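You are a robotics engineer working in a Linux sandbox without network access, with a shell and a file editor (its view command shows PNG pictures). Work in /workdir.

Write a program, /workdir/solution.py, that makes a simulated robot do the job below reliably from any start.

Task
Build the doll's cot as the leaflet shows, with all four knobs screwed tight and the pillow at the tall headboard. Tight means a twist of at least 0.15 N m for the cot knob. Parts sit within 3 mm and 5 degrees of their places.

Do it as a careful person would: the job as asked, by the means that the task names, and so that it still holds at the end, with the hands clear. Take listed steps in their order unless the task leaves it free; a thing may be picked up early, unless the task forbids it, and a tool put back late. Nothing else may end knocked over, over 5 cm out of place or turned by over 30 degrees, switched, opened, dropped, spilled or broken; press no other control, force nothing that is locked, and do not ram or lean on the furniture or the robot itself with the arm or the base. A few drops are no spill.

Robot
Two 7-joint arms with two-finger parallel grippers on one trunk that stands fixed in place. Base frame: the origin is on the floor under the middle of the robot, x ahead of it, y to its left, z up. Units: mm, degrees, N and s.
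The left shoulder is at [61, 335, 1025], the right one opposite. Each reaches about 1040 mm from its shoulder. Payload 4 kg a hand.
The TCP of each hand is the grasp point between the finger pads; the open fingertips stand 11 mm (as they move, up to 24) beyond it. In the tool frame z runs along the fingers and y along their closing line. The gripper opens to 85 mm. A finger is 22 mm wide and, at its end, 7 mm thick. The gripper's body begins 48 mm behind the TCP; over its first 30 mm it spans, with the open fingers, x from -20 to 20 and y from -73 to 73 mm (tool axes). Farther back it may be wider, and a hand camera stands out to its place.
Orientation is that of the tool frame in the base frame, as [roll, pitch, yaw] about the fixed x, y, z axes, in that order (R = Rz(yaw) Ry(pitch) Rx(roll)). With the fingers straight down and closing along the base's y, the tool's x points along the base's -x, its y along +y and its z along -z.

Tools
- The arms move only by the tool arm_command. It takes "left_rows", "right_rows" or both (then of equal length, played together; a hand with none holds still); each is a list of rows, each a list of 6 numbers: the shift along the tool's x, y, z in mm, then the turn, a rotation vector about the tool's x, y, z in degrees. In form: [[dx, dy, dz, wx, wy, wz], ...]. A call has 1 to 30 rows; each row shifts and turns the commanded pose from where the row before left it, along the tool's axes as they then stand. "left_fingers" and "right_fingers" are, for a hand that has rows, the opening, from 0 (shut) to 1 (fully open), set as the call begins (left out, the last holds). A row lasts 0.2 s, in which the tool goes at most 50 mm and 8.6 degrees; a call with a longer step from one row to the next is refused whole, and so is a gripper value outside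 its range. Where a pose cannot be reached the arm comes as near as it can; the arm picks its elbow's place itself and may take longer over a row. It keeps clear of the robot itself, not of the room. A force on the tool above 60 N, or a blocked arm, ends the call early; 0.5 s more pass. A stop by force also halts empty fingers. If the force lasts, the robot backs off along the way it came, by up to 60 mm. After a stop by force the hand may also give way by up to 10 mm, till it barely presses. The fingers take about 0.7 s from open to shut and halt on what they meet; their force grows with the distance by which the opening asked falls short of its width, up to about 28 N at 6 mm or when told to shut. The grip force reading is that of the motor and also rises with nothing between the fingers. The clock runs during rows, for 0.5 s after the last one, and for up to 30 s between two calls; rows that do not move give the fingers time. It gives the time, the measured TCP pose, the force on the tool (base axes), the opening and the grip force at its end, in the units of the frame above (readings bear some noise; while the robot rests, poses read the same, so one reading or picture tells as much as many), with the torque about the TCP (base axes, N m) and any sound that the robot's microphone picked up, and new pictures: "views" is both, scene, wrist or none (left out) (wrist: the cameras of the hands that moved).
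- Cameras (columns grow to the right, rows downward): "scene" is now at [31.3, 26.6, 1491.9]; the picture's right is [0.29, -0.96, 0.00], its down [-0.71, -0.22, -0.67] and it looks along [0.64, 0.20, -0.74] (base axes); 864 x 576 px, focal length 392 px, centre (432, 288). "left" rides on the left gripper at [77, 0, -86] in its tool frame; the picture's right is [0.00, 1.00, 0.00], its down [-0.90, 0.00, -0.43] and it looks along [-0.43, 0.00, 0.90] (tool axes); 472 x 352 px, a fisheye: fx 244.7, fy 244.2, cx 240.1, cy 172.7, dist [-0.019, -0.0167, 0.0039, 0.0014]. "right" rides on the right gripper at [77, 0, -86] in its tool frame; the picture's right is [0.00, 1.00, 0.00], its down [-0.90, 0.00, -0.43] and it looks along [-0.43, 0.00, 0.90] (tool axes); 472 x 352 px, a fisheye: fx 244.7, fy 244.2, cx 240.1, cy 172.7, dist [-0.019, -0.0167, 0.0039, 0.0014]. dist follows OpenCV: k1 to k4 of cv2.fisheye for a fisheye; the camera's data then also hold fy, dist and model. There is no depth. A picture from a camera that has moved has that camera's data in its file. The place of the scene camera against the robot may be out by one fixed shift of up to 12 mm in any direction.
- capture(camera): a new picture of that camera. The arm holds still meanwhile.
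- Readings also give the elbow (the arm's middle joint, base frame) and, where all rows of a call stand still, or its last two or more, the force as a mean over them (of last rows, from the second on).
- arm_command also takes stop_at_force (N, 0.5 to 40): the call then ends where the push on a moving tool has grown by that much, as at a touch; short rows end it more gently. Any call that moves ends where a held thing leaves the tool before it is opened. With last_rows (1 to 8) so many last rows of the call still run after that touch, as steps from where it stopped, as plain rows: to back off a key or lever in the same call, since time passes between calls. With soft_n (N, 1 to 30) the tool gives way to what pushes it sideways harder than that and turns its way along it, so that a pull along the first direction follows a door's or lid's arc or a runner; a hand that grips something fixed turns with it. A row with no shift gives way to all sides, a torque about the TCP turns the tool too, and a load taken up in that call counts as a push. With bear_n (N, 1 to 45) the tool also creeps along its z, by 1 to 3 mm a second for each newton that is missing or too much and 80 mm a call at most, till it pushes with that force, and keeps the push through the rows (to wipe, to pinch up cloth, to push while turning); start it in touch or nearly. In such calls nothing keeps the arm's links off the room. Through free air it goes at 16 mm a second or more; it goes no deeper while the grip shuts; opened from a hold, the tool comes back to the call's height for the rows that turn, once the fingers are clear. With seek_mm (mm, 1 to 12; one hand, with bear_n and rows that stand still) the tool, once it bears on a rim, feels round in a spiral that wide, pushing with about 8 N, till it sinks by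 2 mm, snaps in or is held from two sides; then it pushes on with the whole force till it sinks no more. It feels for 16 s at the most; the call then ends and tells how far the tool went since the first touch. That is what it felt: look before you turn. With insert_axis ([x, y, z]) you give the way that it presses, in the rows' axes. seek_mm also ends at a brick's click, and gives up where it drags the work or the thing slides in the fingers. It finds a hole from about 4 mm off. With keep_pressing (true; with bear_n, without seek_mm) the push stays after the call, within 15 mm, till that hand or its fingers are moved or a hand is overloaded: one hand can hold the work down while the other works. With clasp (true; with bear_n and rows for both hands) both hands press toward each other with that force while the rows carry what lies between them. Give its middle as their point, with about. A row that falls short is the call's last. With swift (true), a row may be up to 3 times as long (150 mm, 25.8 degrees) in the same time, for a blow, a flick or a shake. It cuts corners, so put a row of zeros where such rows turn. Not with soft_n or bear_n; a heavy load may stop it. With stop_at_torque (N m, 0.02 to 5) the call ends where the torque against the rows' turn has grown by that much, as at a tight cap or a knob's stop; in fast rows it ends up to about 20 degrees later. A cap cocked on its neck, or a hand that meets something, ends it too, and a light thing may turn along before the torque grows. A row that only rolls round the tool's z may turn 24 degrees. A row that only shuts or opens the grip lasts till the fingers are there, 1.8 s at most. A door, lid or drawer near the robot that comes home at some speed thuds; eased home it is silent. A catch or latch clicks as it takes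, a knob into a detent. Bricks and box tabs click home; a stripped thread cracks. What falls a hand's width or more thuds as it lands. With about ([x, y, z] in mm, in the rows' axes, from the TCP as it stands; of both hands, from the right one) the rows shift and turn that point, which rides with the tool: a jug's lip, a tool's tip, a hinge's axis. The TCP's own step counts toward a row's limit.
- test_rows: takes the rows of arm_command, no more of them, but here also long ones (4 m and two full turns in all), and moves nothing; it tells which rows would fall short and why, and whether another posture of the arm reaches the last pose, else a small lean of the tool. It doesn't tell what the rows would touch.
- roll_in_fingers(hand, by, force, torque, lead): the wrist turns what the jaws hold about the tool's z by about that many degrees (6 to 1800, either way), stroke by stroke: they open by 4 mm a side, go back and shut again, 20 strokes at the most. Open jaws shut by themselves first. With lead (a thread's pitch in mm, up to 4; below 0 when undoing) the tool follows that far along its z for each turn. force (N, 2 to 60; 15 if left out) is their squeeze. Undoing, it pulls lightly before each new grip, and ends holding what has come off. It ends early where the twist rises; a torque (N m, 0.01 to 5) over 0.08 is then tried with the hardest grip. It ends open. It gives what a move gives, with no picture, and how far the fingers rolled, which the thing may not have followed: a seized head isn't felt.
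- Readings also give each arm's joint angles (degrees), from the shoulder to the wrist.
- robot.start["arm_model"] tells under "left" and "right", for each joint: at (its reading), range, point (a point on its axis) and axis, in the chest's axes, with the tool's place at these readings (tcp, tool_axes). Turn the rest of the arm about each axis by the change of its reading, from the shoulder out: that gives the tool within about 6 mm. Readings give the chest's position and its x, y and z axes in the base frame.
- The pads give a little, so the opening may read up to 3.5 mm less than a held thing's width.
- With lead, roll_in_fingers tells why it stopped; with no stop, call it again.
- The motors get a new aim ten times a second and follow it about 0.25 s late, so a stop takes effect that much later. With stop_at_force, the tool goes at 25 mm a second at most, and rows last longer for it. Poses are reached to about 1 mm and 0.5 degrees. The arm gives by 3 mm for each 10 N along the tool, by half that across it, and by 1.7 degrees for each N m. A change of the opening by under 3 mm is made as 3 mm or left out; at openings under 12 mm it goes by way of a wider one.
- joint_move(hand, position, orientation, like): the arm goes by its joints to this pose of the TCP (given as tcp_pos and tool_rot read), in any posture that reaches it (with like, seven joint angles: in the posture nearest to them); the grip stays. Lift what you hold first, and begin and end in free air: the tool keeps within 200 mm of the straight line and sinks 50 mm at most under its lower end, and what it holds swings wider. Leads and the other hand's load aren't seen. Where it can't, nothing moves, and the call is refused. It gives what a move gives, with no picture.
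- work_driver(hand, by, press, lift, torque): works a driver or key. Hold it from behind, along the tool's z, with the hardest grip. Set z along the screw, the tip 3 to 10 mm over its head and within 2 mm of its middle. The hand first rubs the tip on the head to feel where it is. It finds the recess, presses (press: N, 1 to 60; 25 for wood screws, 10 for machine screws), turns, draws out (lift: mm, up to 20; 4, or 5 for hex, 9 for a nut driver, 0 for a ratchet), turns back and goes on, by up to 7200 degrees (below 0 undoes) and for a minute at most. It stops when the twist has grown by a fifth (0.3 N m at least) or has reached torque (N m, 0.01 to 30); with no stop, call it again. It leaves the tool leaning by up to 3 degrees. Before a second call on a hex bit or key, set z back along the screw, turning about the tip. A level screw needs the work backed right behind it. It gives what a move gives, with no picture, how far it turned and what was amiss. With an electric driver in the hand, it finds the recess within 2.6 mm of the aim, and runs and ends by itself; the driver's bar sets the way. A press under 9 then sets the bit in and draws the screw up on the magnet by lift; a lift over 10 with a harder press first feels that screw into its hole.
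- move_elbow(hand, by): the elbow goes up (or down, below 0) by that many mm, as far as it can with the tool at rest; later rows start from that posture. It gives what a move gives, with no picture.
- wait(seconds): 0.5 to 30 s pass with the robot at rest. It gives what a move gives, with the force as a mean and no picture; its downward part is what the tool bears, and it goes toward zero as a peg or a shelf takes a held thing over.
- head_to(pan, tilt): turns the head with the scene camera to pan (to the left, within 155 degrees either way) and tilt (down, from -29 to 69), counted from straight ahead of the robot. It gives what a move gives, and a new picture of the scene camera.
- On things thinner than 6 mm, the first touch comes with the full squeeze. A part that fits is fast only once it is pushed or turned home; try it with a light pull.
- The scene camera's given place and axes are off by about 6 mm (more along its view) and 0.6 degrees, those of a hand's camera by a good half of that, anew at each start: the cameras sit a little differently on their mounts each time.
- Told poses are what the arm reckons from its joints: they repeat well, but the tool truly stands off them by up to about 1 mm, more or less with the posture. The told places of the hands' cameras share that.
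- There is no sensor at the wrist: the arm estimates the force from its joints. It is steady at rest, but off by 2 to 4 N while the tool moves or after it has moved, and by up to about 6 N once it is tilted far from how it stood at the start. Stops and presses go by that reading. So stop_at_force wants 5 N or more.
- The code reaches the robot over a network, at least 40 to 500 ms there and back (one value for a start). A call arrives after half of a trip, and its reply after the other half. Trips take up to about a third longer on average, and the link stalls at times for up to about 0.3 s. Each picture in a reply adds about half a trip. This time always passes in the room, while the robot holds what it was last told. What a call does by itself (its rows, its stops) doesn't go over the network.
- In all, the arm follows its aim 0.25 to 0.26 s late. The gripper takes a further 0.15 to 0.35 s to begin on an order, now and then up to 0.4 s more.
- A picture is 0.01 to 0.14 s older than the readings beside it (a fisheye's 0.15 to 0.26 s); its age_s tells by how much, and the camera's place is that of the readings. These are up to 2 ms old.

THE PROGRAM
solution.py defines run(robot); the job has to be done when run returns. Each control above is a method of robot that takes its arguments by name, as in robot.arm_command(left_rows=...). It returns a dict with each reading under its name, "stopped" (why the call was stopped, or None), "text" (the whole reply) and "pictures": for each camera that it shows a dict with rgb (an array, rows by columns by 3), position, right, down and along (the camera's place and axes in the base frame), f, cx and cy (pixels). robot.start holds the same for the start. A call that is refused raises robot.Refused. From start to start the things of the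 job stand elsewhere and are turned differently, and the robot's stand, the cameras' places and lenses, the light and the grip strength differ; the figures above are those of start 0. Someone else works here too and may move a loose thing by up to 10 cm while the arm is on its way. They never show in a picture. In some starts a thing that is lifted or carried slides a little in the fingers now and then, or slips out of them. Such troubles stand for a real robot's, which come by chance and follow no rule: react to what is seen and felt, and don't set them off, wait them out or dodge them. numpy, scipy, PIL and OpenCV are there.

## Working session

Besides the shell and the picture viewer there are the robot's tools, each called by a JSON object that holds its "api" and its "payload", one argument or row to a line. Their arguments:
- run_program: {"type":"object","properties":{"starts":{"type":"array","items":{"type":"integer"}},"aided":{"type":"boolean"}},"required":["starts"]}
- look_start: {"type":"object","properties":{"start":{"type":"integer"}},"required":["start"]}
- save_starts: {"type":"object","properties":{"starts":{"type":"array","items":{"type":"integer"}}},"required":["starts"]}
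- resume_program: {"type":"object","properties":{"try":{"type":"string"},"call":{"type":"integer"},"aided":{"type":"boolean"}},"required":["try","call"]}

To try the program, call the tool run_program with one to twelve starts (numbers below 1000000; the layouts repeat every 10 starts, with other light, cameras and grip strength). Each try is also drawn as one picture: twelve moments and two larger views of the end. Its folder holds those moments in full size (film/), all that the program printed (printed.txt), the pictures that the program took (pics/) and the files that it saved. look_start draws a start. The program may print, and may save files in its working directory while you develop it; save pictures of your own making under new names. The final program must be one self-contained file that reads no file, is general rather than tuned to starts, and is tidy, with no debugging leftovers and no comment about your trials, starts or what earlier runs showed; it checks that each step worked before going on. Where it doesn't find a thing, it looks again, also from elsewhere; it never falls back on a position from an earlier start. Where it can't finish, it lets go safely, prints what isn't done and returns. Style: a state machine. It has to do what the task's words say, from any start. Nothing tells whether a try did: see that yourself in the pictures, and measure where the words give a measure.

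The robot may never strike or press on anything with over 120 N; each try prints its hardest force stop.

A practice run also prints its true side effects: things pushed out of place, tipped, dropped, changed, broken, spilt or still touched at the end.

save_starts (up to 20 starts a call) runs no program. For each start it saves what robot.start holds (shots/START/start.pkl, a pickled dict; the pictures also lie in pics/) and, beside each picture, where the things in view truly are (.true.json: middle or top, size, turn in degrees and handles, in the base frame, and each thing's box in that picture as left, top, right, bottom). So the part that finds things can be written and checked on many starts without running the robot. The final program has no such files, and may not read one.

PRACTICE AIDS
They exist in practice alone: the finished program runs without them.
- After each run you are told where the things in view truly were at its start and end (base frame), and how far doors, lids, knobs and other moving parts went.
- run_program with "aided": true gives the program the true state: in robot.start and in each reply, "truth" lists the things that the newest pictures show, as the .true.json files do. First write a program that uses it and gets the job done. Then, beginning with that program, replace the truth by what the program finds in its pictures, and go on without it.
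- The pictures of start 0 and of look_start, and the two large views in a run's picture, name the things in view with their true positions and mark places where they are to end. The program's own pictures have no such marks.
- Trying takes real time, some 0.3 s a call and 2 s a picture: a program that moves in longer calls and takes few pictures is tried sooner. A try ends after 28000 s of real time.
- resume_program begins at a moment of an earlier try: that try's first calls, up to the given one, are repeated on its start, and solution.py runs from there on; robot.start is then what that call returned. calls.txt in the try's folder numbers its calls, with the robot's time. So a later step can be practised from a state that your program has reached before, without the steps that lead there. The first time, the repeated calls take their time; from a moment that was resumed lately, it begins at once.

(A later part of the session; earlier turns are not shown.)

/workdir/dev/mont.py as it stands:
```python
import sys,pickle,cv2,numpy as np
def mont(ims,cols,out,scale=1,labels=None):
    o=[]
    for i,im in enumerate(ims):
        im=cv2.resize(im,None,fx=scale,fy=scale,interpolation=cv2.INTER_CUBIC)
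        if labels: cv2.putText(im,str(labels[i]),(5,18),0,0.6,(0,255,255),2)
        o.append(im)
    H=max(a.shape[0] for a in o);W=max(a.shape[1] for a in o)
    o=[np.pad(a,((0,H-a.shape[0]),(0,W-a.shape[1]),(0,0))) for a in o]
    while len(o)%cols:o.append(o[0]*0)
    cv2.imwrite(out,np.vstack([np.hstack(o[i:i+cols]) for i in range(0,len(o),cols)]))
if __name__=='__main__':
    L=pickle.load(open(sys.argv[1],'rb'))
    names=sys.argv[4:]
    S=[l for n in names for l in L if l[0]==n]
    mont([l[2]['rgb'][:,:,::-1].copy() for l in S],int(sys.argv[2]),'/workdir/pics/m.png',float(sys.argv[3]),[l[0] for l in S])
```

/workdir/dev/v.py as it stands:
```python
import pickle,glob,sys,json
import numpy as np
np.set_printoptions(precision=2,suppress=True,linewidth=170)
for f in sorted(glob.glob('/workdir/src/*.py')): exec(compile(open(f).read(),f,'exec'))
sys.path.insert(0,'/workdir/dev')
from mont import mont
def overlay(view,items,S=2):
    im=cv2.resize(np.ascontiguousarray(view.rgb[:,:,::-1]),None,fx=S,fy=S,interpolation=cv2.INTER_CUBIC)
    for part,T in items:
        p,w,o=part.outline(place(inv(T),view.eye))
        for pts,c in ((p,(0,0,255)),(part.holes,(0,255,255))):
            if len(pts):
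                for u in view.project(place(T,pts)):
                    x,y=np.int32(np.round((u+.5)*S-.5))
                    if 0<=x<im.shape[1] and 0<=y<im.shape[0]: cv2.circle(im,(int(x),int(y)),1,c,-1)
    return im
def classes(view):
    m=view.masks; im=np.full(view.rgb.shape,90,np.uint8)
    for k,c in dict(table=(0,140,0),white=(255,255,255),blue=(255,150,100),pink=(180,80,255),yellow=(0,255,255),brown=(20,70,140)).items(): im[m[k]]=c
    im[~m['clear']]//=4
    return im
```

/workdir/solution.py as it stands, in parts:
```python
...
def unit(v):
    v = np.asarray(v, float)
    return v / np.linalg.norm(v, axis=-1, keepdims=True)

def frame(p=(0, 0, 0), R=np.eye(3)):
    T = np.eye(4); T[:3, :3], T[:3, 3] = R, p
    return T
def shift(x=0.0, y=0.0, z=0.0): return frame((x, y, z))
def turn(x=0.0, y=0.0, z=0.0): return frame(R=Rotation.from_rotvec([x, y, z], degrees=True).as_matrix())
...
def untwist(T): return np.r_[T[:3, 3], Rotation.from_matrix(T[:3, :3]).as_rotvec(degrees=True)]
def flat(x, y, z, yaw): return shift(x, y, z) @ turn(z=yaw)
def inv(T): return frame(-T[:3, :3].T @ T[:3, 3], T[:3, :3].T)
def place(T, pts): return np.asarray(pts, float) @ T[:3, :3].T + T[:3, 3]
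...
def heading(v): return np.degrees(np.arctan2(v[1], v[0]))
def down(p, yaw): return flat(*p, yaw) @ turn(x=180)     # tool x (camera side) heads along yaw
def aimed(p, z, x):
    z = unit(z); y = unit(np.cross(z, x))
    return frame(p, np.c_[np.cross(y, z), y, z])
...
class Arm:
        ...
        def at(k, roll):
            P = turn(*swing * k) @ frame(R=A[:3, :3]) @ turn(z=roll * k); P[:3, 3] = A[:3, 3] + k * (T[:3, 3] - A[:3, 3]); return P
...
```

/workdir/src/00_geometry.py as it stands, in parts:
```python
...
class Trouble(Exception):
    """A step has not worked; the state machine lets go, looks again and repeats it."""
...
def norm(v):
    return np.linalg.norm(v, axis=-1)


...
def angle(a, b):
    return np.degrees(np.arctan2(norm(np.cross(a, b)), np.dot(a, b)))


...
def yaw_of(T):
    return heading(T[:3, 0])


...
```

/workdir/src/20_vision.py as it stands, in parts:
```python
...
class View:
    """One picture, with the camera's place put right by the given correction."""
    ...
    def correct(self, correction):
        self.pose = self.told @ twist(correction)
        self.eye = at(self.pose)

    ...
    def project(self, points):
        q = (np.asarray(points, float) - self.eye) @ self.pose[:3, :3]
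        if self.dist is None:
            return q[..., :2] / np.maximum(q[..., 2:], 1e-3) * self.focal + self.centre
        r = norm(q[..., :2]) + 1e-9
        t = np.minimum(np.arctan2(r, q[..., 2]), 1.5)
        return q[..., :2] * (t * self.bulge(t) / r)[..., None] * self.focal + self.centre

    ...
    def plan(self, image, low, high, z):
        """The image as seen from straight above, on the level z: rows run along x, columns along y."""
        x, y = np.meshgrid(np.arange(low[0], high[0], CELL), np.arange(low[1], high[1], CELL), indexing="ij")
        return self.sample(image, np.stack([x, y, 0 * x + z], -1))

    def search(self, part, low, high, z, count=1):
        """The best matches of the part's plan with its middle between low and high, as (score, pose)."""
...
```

View /workdir/pics/m.png

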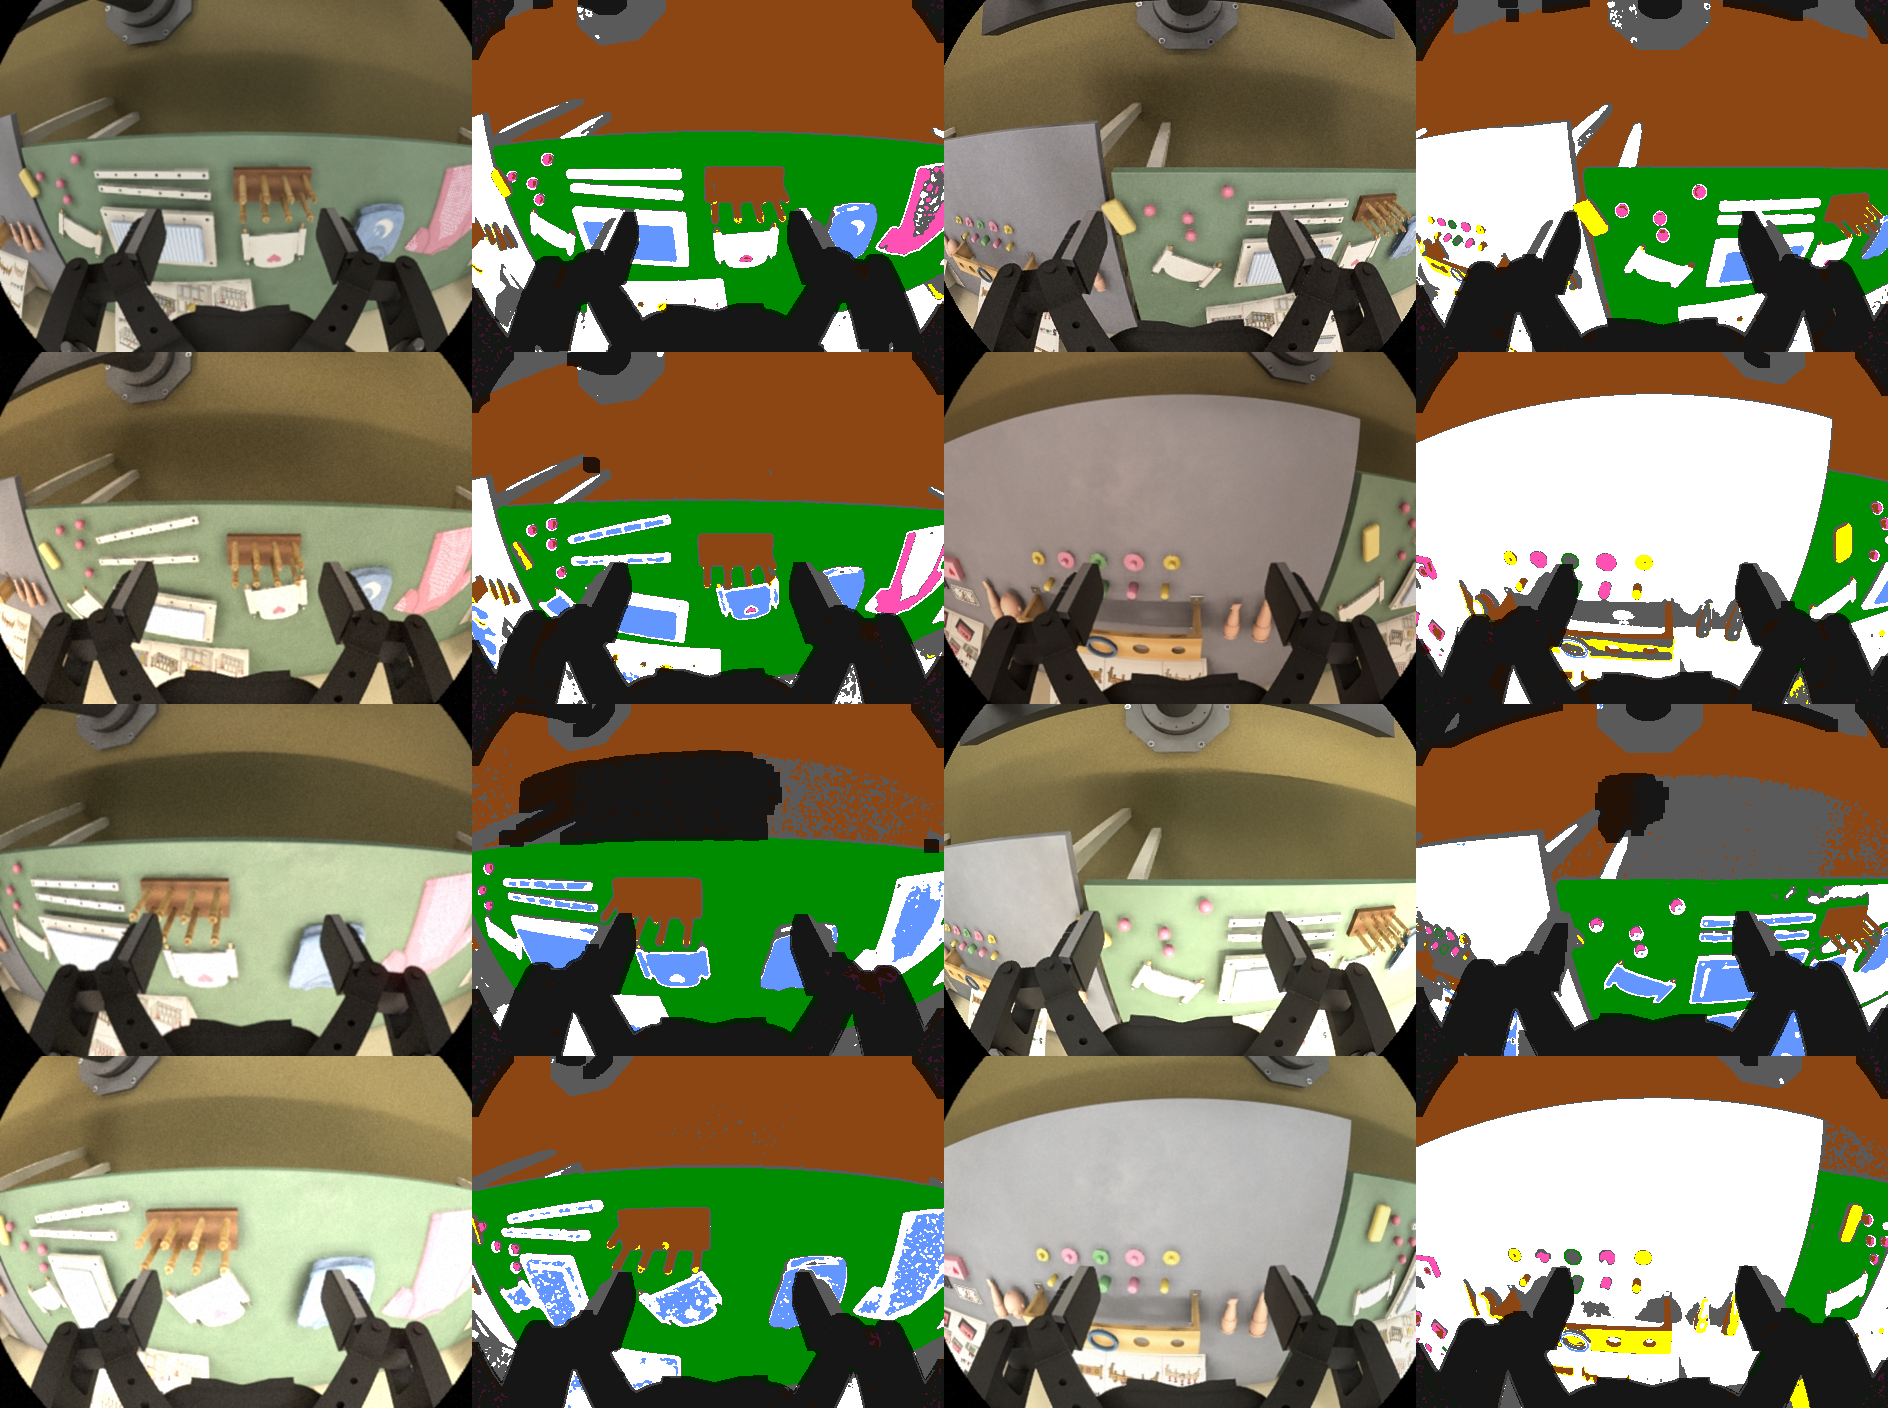

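```bash
cd /workdir && cat > src/30_arm.py <<'E'


# ---------------------------------------------------------------- moving

STILL = [[0.0] * 6]
CAMERA = np.array([76.2, 0.0, -86.1])   # in the tool's frame
SIGHT = np.array([-sin(10), 0.0, cos(10)])   # the middle of what the fingers leave free of its picture
TIP = 23.5                              # shut fingertips, beyond the TCP
UPPER_ARM, FOREARM, HAND = 420.8, 314.4, 309.3
MIRROR = np.diag([1.0, -1.0, 1.0, 1.0])


class Link:
    """The robot, with its newest readings."""

    def __init__(self, robot):
        self.robot, self.readings = robot, robot.start

    def call(self, name, **arguments):
        try:
            reply = getattr(self.robot, name)(**arguments)
        except self.robot.Refused as why:
            raise Trouble(f"{name} was refused: {why}")
        if "t" in reply:
            self.readings = reply
        return reply


class Arm:
    def __init__(self, link, side):
        self.link, self.side = link, side
        self.sign = 1 if side == "left" else -1
        self.shoulder = np.array([60.0, 330.0 * self.sign, 1025.0])
        self.correction = np.zeros(6)

    def read(self, name):
        return self.link.readings[f"{self.side}_{name}"]

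    @property
    def pose(self):
        return frame(self.read("tcp_pos"), Rotation.from_euler("xyz", self.read("tool_rot"), degrees=True).as_matrix())

    @property
    def opening(self):
        return self.read("opening")

    def stretch(self, T):
        return norm(place(T, [0, 0, -HAND]) - self.shoulder)

    def joints(self, T):
        """The joint angles for this pose with the elbow up."""
        wrist = place(T, [0, 0, -HAND]) - self.shoulder
        if self.sign < 0:
            T, wrist = MIRROR @ T @ MIRROR, wrist * [1, -1, 1]
        way, span = unit(wrist), np.clip(norm(wrist), 240, 734)
        near = (UPPER_ARM ** 2 - FOREARM ** 2 + span ** 2) / (2 * span)
        upper = way * near + unit(UP - way * way[2]) * np.sqrt(UPPER_ARM ** 2 - near ** 2)
        fore = unit(way * span - upper)
        hinge, bend = unit(np.cross(UP, way)), np.cross(fore, T[:3, 2])
        return [-heading(way), angle(UP, upper), 0.0, angle(upper, fore),
                heading([bend @ hinge, bend @ np.cross(fore, hinge)]), angle(fore, T[:3, 2]),
                heading([-bend @ T[:3, 1], -bend @ T[:3, 0]])]

    def reaches(self, T, span=695):
        joints = self.joints(T)
        return self.stretch(T) < span and 12 < joints[5] < 108 and abs(joints[6]) < 165

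    def rows(self, rows, fingers=None, **options):
        """Plays the rows; gives why they were stopped, if they were."""
        if fingers is not None:
            options[f"{self.side}_fingers"] = float(np.clip(fingers / 85, 0, 1))
        for i in range(0, len(rows), 30):
            options[f"{self.side}_rows"] = np.array(rows[i:i + 30], float).tolist()
            stopped = self.link.call("arm_command", **options)["stopped"]
            if stopped:
                return stopped

    def path(self, A, B, step=48.0):
        """Rows along the straight line from A to B; the hand rolls the way that its last joint allows."""
        swing = unit(np.cross(A[:3, 2], B[:3, 2])) * angle(A[:3, 2], B[:3, 2])
        roll = untwist(inv(turn(*swing) @ A) @ B)[5]

        def poses(n):
            return [frame(at(A) + k * (at(B) - at(A)), (turn(*swing * k) @ A @ turn(z=roll * k))[:3, :3])
                    for k in np.linspace(0, 1, n + 1)]

        if abs(roll) > 30:
            last = np.unwrap([self.read("joint angles")[6]] + [self.joints(T)[6] for T in poses(12)], period=360)[-1]
            if abs(last) > 185:
                roll -= 360 * np.sign(last) * self.sign
        line = poses(int(max(norm(at(B) - at(A)) / step, np.hypot(norm(swing), roll) / 8.4)) + 1)
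        return [untwist(inv(a) @ b) for a, b in zip(line, line[1:])]

    def move(self, *poses, fingers=None, step=48.0, rest=0):
        """Through free air, by way of these poses."""
        rows, last = [], self.pose
        for T in poses:
            rows += self.path(last, T, step) + STILL
            last = T
        stopped = self.rows(rows[:-1] + STILL * rest, fingers)
        if stopped:
            raise Trouble(f"the {self.side} hand was stopped: {stopped}")
        if norm(at(self.pose) - at(last)) > 20:
            raise Trouble(f"the {self.side} hand did not get there")

    def settle(self, T, within=0.35):
        """Comes to T as exactly as the joints' friction lets it."""
        for _ in range(4):
            miss = untwist(inv(self.pose) @ T)
            if norm(miss[:3]) < within and norm(miss[3:]) < 0.7 * within:
                break
            self.move(T, rest=1)

    def slide(self, way, step=48.0, **options):
        """Shifts the commanded pose by way, given in the base frame."""
        n = int(norm(np.asarray(way, float)) / step) + 1
        return self.rows([np.r_[np.asarray(way) @ self.pose[:3, :3] / n, 0, 0, 0]] * n, **options)

    def feel(self, way, force=8, step=4.0):
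        """Goes that way till it touches; tells whether it did."""
        return bool(self.slide(way, step, stop_at_force=force))

    def grip(self, width):
        self.rows(STILL, width)

    def holds(self, width, slack=2.5):
        return abs(self.opening - width) < slack and self.read("grasp_force") > 10

    def swing(self, T):
        """By the joints to T, with the elbow up again."""
        self.link.call("joint_move", hand=self.side, position=at(T).tolist(), like=[float(j) for j in self.joints(T)],
                       orientation=Rotation.from_matrix(T[:3, :3]).as_euler("xyz", degrees=True).tolist())

    def viewpoint(self, target, distance, yaw=0.0, least=0):
        """The most upright pose in reach from which the camera sees the target from that distance."""
        out = unit((np.asarray(target, float) - self.shoulder) * [1, 1, 0])
        for lean in range(least, 65, 5):
            T = aimed((0, 0, 0), out * sin(lean) - UP * cos(lean), (cos(yaw), sin(yaw), 0))
            T[:3, 3] = target - place(T, CAMERA + distance * SIGHT)
            if self.stretch(T) < 680:
                break
        return T

    def view(self):
        return View(self.link.call("capture", camera=self.side)["pictures"][self.side], self.correction)
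E
cat > src/40_job.py <<'E'


# ---------------------------------------------------------------- the job

BENCH_LOW, BENCH_HIGH = (490, -230), (940, 680)   # where the kit is looked for


class Job:
    def __init__(self, robot):
        self.link = Link(robot)
        self.left, self.right = Arm(self.link, "left"), Arm(self.link, "right")
        self.table = 740.0
        self.where = {}

    def run(self):
        self.survey()

    def level(self, part):
        return self.table + part.height

    def spot(self, views, part, low=BENCH_LOW, high=BENCH_HIGH, count=1):
        """Up to count poses of this kind of part, the surest first."""
        found = []
        for view in views:
            for score, T in view.search(part, low, high, self.level(part), count + 1):
                if score > 0.45:
                    T, support = fit([view], part, T)
                    if support > 0.45:
                        found.append((score * min(support, 1), T))
        poses = []
        for _, T in sorted(found, key=lambda f: -f[0]):
            if all(np.abs(place(inv(P), at(T))[:2] / np.abs(part.plan[0]).max(0)).max() > 1.4 for P in poses):
                poses.append(T)
        return poses[:count]

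    def home(self, arm):
        arm.swing(down((440, 330 * arm.sign + 140, 1080) if arm is self.left else (440, -330, 1080)))

    def overview(self, arm):
        arm.move(arm.viewpoint((730, 200 + 190 * arm.sign, self.table), 520, 0, 25), fingers=85, rest=1)
        return arm.view()

    def survey(self):
        for arm in (self.right, self.left):
            self.home(arm)
        views = [self.overview(arm) for arm in (self.right, self.left)]
        base, rails = self.spot(views, BASE), self.spot(views, RAIL, count=2)
        if not base or len(rails) < 2:
            raise Trouble("the base and the rails are not found")
        middle = np.mean([at(T) for T in base * 2 + rails], axis=0)
        shots = []
        self.home(self.right)
        for distance, yaw, lean in ((330, 0, 15), (280, 90, 0), (300, -90, 0), (270, -130, 25), (260, 30, 30)):
            self.left.move(self.left.viewpoint(middle, distance, yaw, lean), rest=2)
            shots.append((self.left, self.left.view()))
        self.home(self.left)
        for distance, yaw, lean in ((330, 0, 0), (290, -60, 0), (290, 50, 35), (290, 140, 0)):
            self.right.move(self.right.viewpoint(middle - [0, 60, 0], distance, yaw, lean), rest=2)
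            shots.append((self.right, self.right.view()))
        self.home(self.right)
        self.calibrate(shots, [BASE, RAIL, RAIL], base + rails)

    def calibrate(self, shots, parts, poses):
        """Finds how both hand cameras truly sit, and the table's height, from the holes seen from several sides."""
        start = np.r_[np.zeros(12), self.table, np.ravel([[*at(T)[:2], yaw_of(T)] for T in poses])]
        spread = np.r_[([4.0, 4.0, 8.0] + [0.5] * 3) * 2, 10.0, [50.0] * 3 * len(poses)]

        def holes(x):
            for arm, view in shots:
                view.correct(x[:6] if arm is self.left else x[6:12])
            return np.vstack([place(flat(p[0], p[1], x[12] + part.height, p[2]), part.holes)
                              for part, p in zip(parts, x[13:].reshape(-1, 3))])

        def misses(x):
            points = holes(x)
            return np.concatenate([(view.project(points) - spots)[seen].ravel() / 0.3
                                   for (_, view), (seen, spots) in zip(shots, matches)] + [(x - start) / spread])

        x = start
        for reach in (15, 6, 2.5):
            points = holes(x)
            matches = [view.holes(points, reach) for _, view in shots]
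            x = least_squares(misses, x, loss="soft_l1").x
        counts = Counter()
        for (arm, _), (seen, _) in zip(shots, matches):
            counts[arm.side] += seen.sum()
        self.note("calib", x[:13], [int(m[0].sum()) for m in matches], np.median(np.abs(misses(x))) * 0.3, x[13:])
        if min(counts.values()) < 20:
            raise Trouble("too few holes are seen to set the cameras by")
        self.left.correction, self.right.correction, self.table = x[:6], x[6:12], x[12]
E
cat > dev/tail.py <<'E'


# ================================================================ dev harness
import pickle, sys, traceback, time
np.set_printoptions(precision=2, suppress=True, linewidth=200)
LOG, DEV = [], dict(n=0, truth=[])
_call = Link.call
def where_from():
    f, names = sys._getframe(2), []
    while f and len(names) < 7:
        if f.f_code.co_name not in ('rows', 'run', '<listcomp>', '<module>', 'dev_run'): names.append(f.f_code.co_name)
        if f.f_code.co_name == 'run': break
        f = f.f_back
    return '<'.join(names)
def dev_call(self, name, **a):
    DEV['n'] += 1
    r = _call(self, name, **a)
    src = where_from()
    if r.get('truth') is not None and r.get('pictures'): DEV['truth'] = r['truth']
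    q = self.readings
    with open('trace.txt', 'a') as f:
        side = a.get('hand') or a.get('camera') or ('left' if 'left_rows' in a else 'right')
        s = side if side != 'scene' else 'left'
        opts = {k: v for k, v in a.items() if not k.endswith('_rows') and k not in ('hand', 'position', 'orientation', 'like', 'camera')}
        extra = {k: v for k, v in r.items() if not k.startswith(('stopped', 'left j', 'right j', 'left_', 'right_', 'chest', 'head', 'text', 'truth', 'pictures')) and k != 't'}
        print(DEV['n'], q['t'], side[0], name[:5], src, opts or '', 'p', q[s + '_tcp_pos'], 'r', q[s + '_tool_rot'], 'F', q[s + '_force'], 'M', q[s + '_torque'], 'op', q[s + '_opening'], q[s + '_grasp_force'],
              'j', [round(j) for j in q[s + '_joint angles']], r.get('stopped') or '', extra or '', file=f)
        if name == 'capture' and r.get('truth'):
            print('     truth', ' '.join(f"{t['name'][4:8]}({t['centre'][0]:.0f},{t['centre'][1]:.0f},{t['centre'][2]:.0f})@{t.get('yaw')}/{t.get('tilt')}" for t in r['truth'] if t['name'].startswith('cot')), file=f)
    if name == 'capture':
        with open('log.pkl', 'ab') as f:
            pic = dict(r['pictures'][a['camera']]); 
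            pickle.dump((DEV['n'], src, a['camera'], pic, {k: v for k, v in q.items() if k not in ('pictures', 'arm_model')}, r.get('truth')), f)
    return r
Link.call = dev_call
def note(self, *a):
    print(f"[{DEV['n']} {self.link.readings['t']}]", *a)
    with open('trace.txt', 'a') as f: print('  ##', *a, file=f)
Job.note = note
def snapshot(job):
    d = {k: v for k, v in job.__dict__.items() if k not in ('link', 'left', 'right')}
    d['corr'] = (job.left.correction, job.right.correction)
    with open('states.pkl', 'ab') as f: pickle.dump((DEV['n'], d), f)
def restore(job, run, call):
    f = open(f'/workdir/runs/{run}/states.pkl', 'rb'); best = None
    while True:
        try: n, d = pickle.load(f)
        except EOFError: break
        if n <= call: best = (n, d)
    print('restored state of call', best[0])
    d = best[1]; job.left.correction, job.right.correction = d.pop('corr'); job.__dict__.update(d)
    DEV['n'] = call
def run(robot):
    job = Job(robot)
    try:
        dev_run(job)
    except Exception:
        traceback.print_exc(file=sys.stdout)
    snapshot(job)
E
cat > build.sh <<'E'
#!/bin/bash
# build.sh [experiment-file]: dev build with logging
cd /workdir
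cat src/*.py dev/tail.py > solution.py
if [ -n "$1" ]; then cat "$1" >> solution.py; else printf 'def dev_run(job):\n    job.run()\n' >> solution.py; fi
python -m py_compile solution.py && echo built
E
chmod +x build.sh; ./build.sh; cat >> dev/v.py <<'E'
def load(run):
    f=open(glob.glob(f'/workdir/runs/{run}*/log.pkl')[0],'rb'); o={}
    while True:
        try: e=pickle.load(f)
        except EOFError: return o
        o[e[0]]=e
def state(run,call=10**9):
    f=open(glob.glob(f'/workdir/runs/{run}*/states.pkl')[0],'rb'); best=None
    while True:
        try: n,d=pickle.load(f)
        except EOFError: return best
        if n<=call or best is None: best=d
def getview(L,n,st=None):
    e=L[n]; c=np.zeros(6) if st is None or e[2]=='scene' else st['corr'][e[2]=='right']
    return View(e[3],c)
def tool(e,side):
    return frame(e[4][side+'_tcp_pos'],Rotation.from_euler('xyz',e[4][side+'_tool_rot'],degrees=True).as_matrix())
E
cat > dev/m.py <<'E'
exec(open('/workdir/dev/v.py').read())
L=load(sys.argv[1]); ns=[]
for a in sys.argv[4:]:
    if '-' in a: lo,hi=map(int,a.split('-')); ns+=[n for n in L if lo<=n<=hi]
    else: ns.append(int(a))
mont([L[n][3]['rgb'][:,:,::-1].copy() for n in ns],int(sys.argv[2]),'/workdir/pics/m.png',float(sys.argv[3]),[f"{n} {'<'.join(L[n][1].split('<')[1:3])}" for n in ns])
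E
python - <<'E'
exec(open('/workdir/dev/v.py').read())
# check analytic joints against the arm model
s=pickle.load(open('shots/0/start.pkl','rb'))
class R: start=s
for side in('left','right'):
    A=Arm(Link(R),side); m=s['arm_model'][side]
    def fk(q):
        T=np.eye(4)
        for a0,p,ax,a in zip(m['at'],m['point'],m['axis'],q):
            T=T@shift(*p)@turn(*unit(ax)*(a-a0))@shift(*-np.array(p))
        return shift(z=1025)@T@frame(m['tcp'],np.array(m['tool_axes']).T)
    for T in (down((600,200*A.sign,900),40),aimed((600,0,900),(0.2,-A.sign,-.7),(1,0,0)),aimed((700,100,800),(0.4,0.3,-1),(0,-1,0))):
        q=A.joints(T); print(side,np.array(q),untwist(inv(T)@fk(q)))
E
```

```text
built
left [ 13.54  40.31   0.    75.43  -0.    64.25 -53.54] [-0.93  0.75  0.14 -0.01  0.   -0.01]
left [  9.27  45.43   0.    95.84 -80.58  51.48  47.99] [ 0.09  0.7   0.9   0.    0.01 -0.  ]
left [30.6  57.31  0.   66.64 32.59 50.08 36.44] [ 1.05  0.66 -0.31  0.    0.   -0.01]
right [13.54 40.31  0.   75.43  0.   64.25 26.46] [ 0.54 -1.2   0.16  0.    0.   -0.  ]
right [  9.27  45.43   0.    95.84 -80.58  51.48  47.99] [-0.09 -0.85  0.95  0.01  0.   -0.  ]
right [  33.25   59.62    0.     61.23   -3.     32.67 -118.09] [-1.11  0.69  0.17 -0.   -0.01  0.  ]
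```

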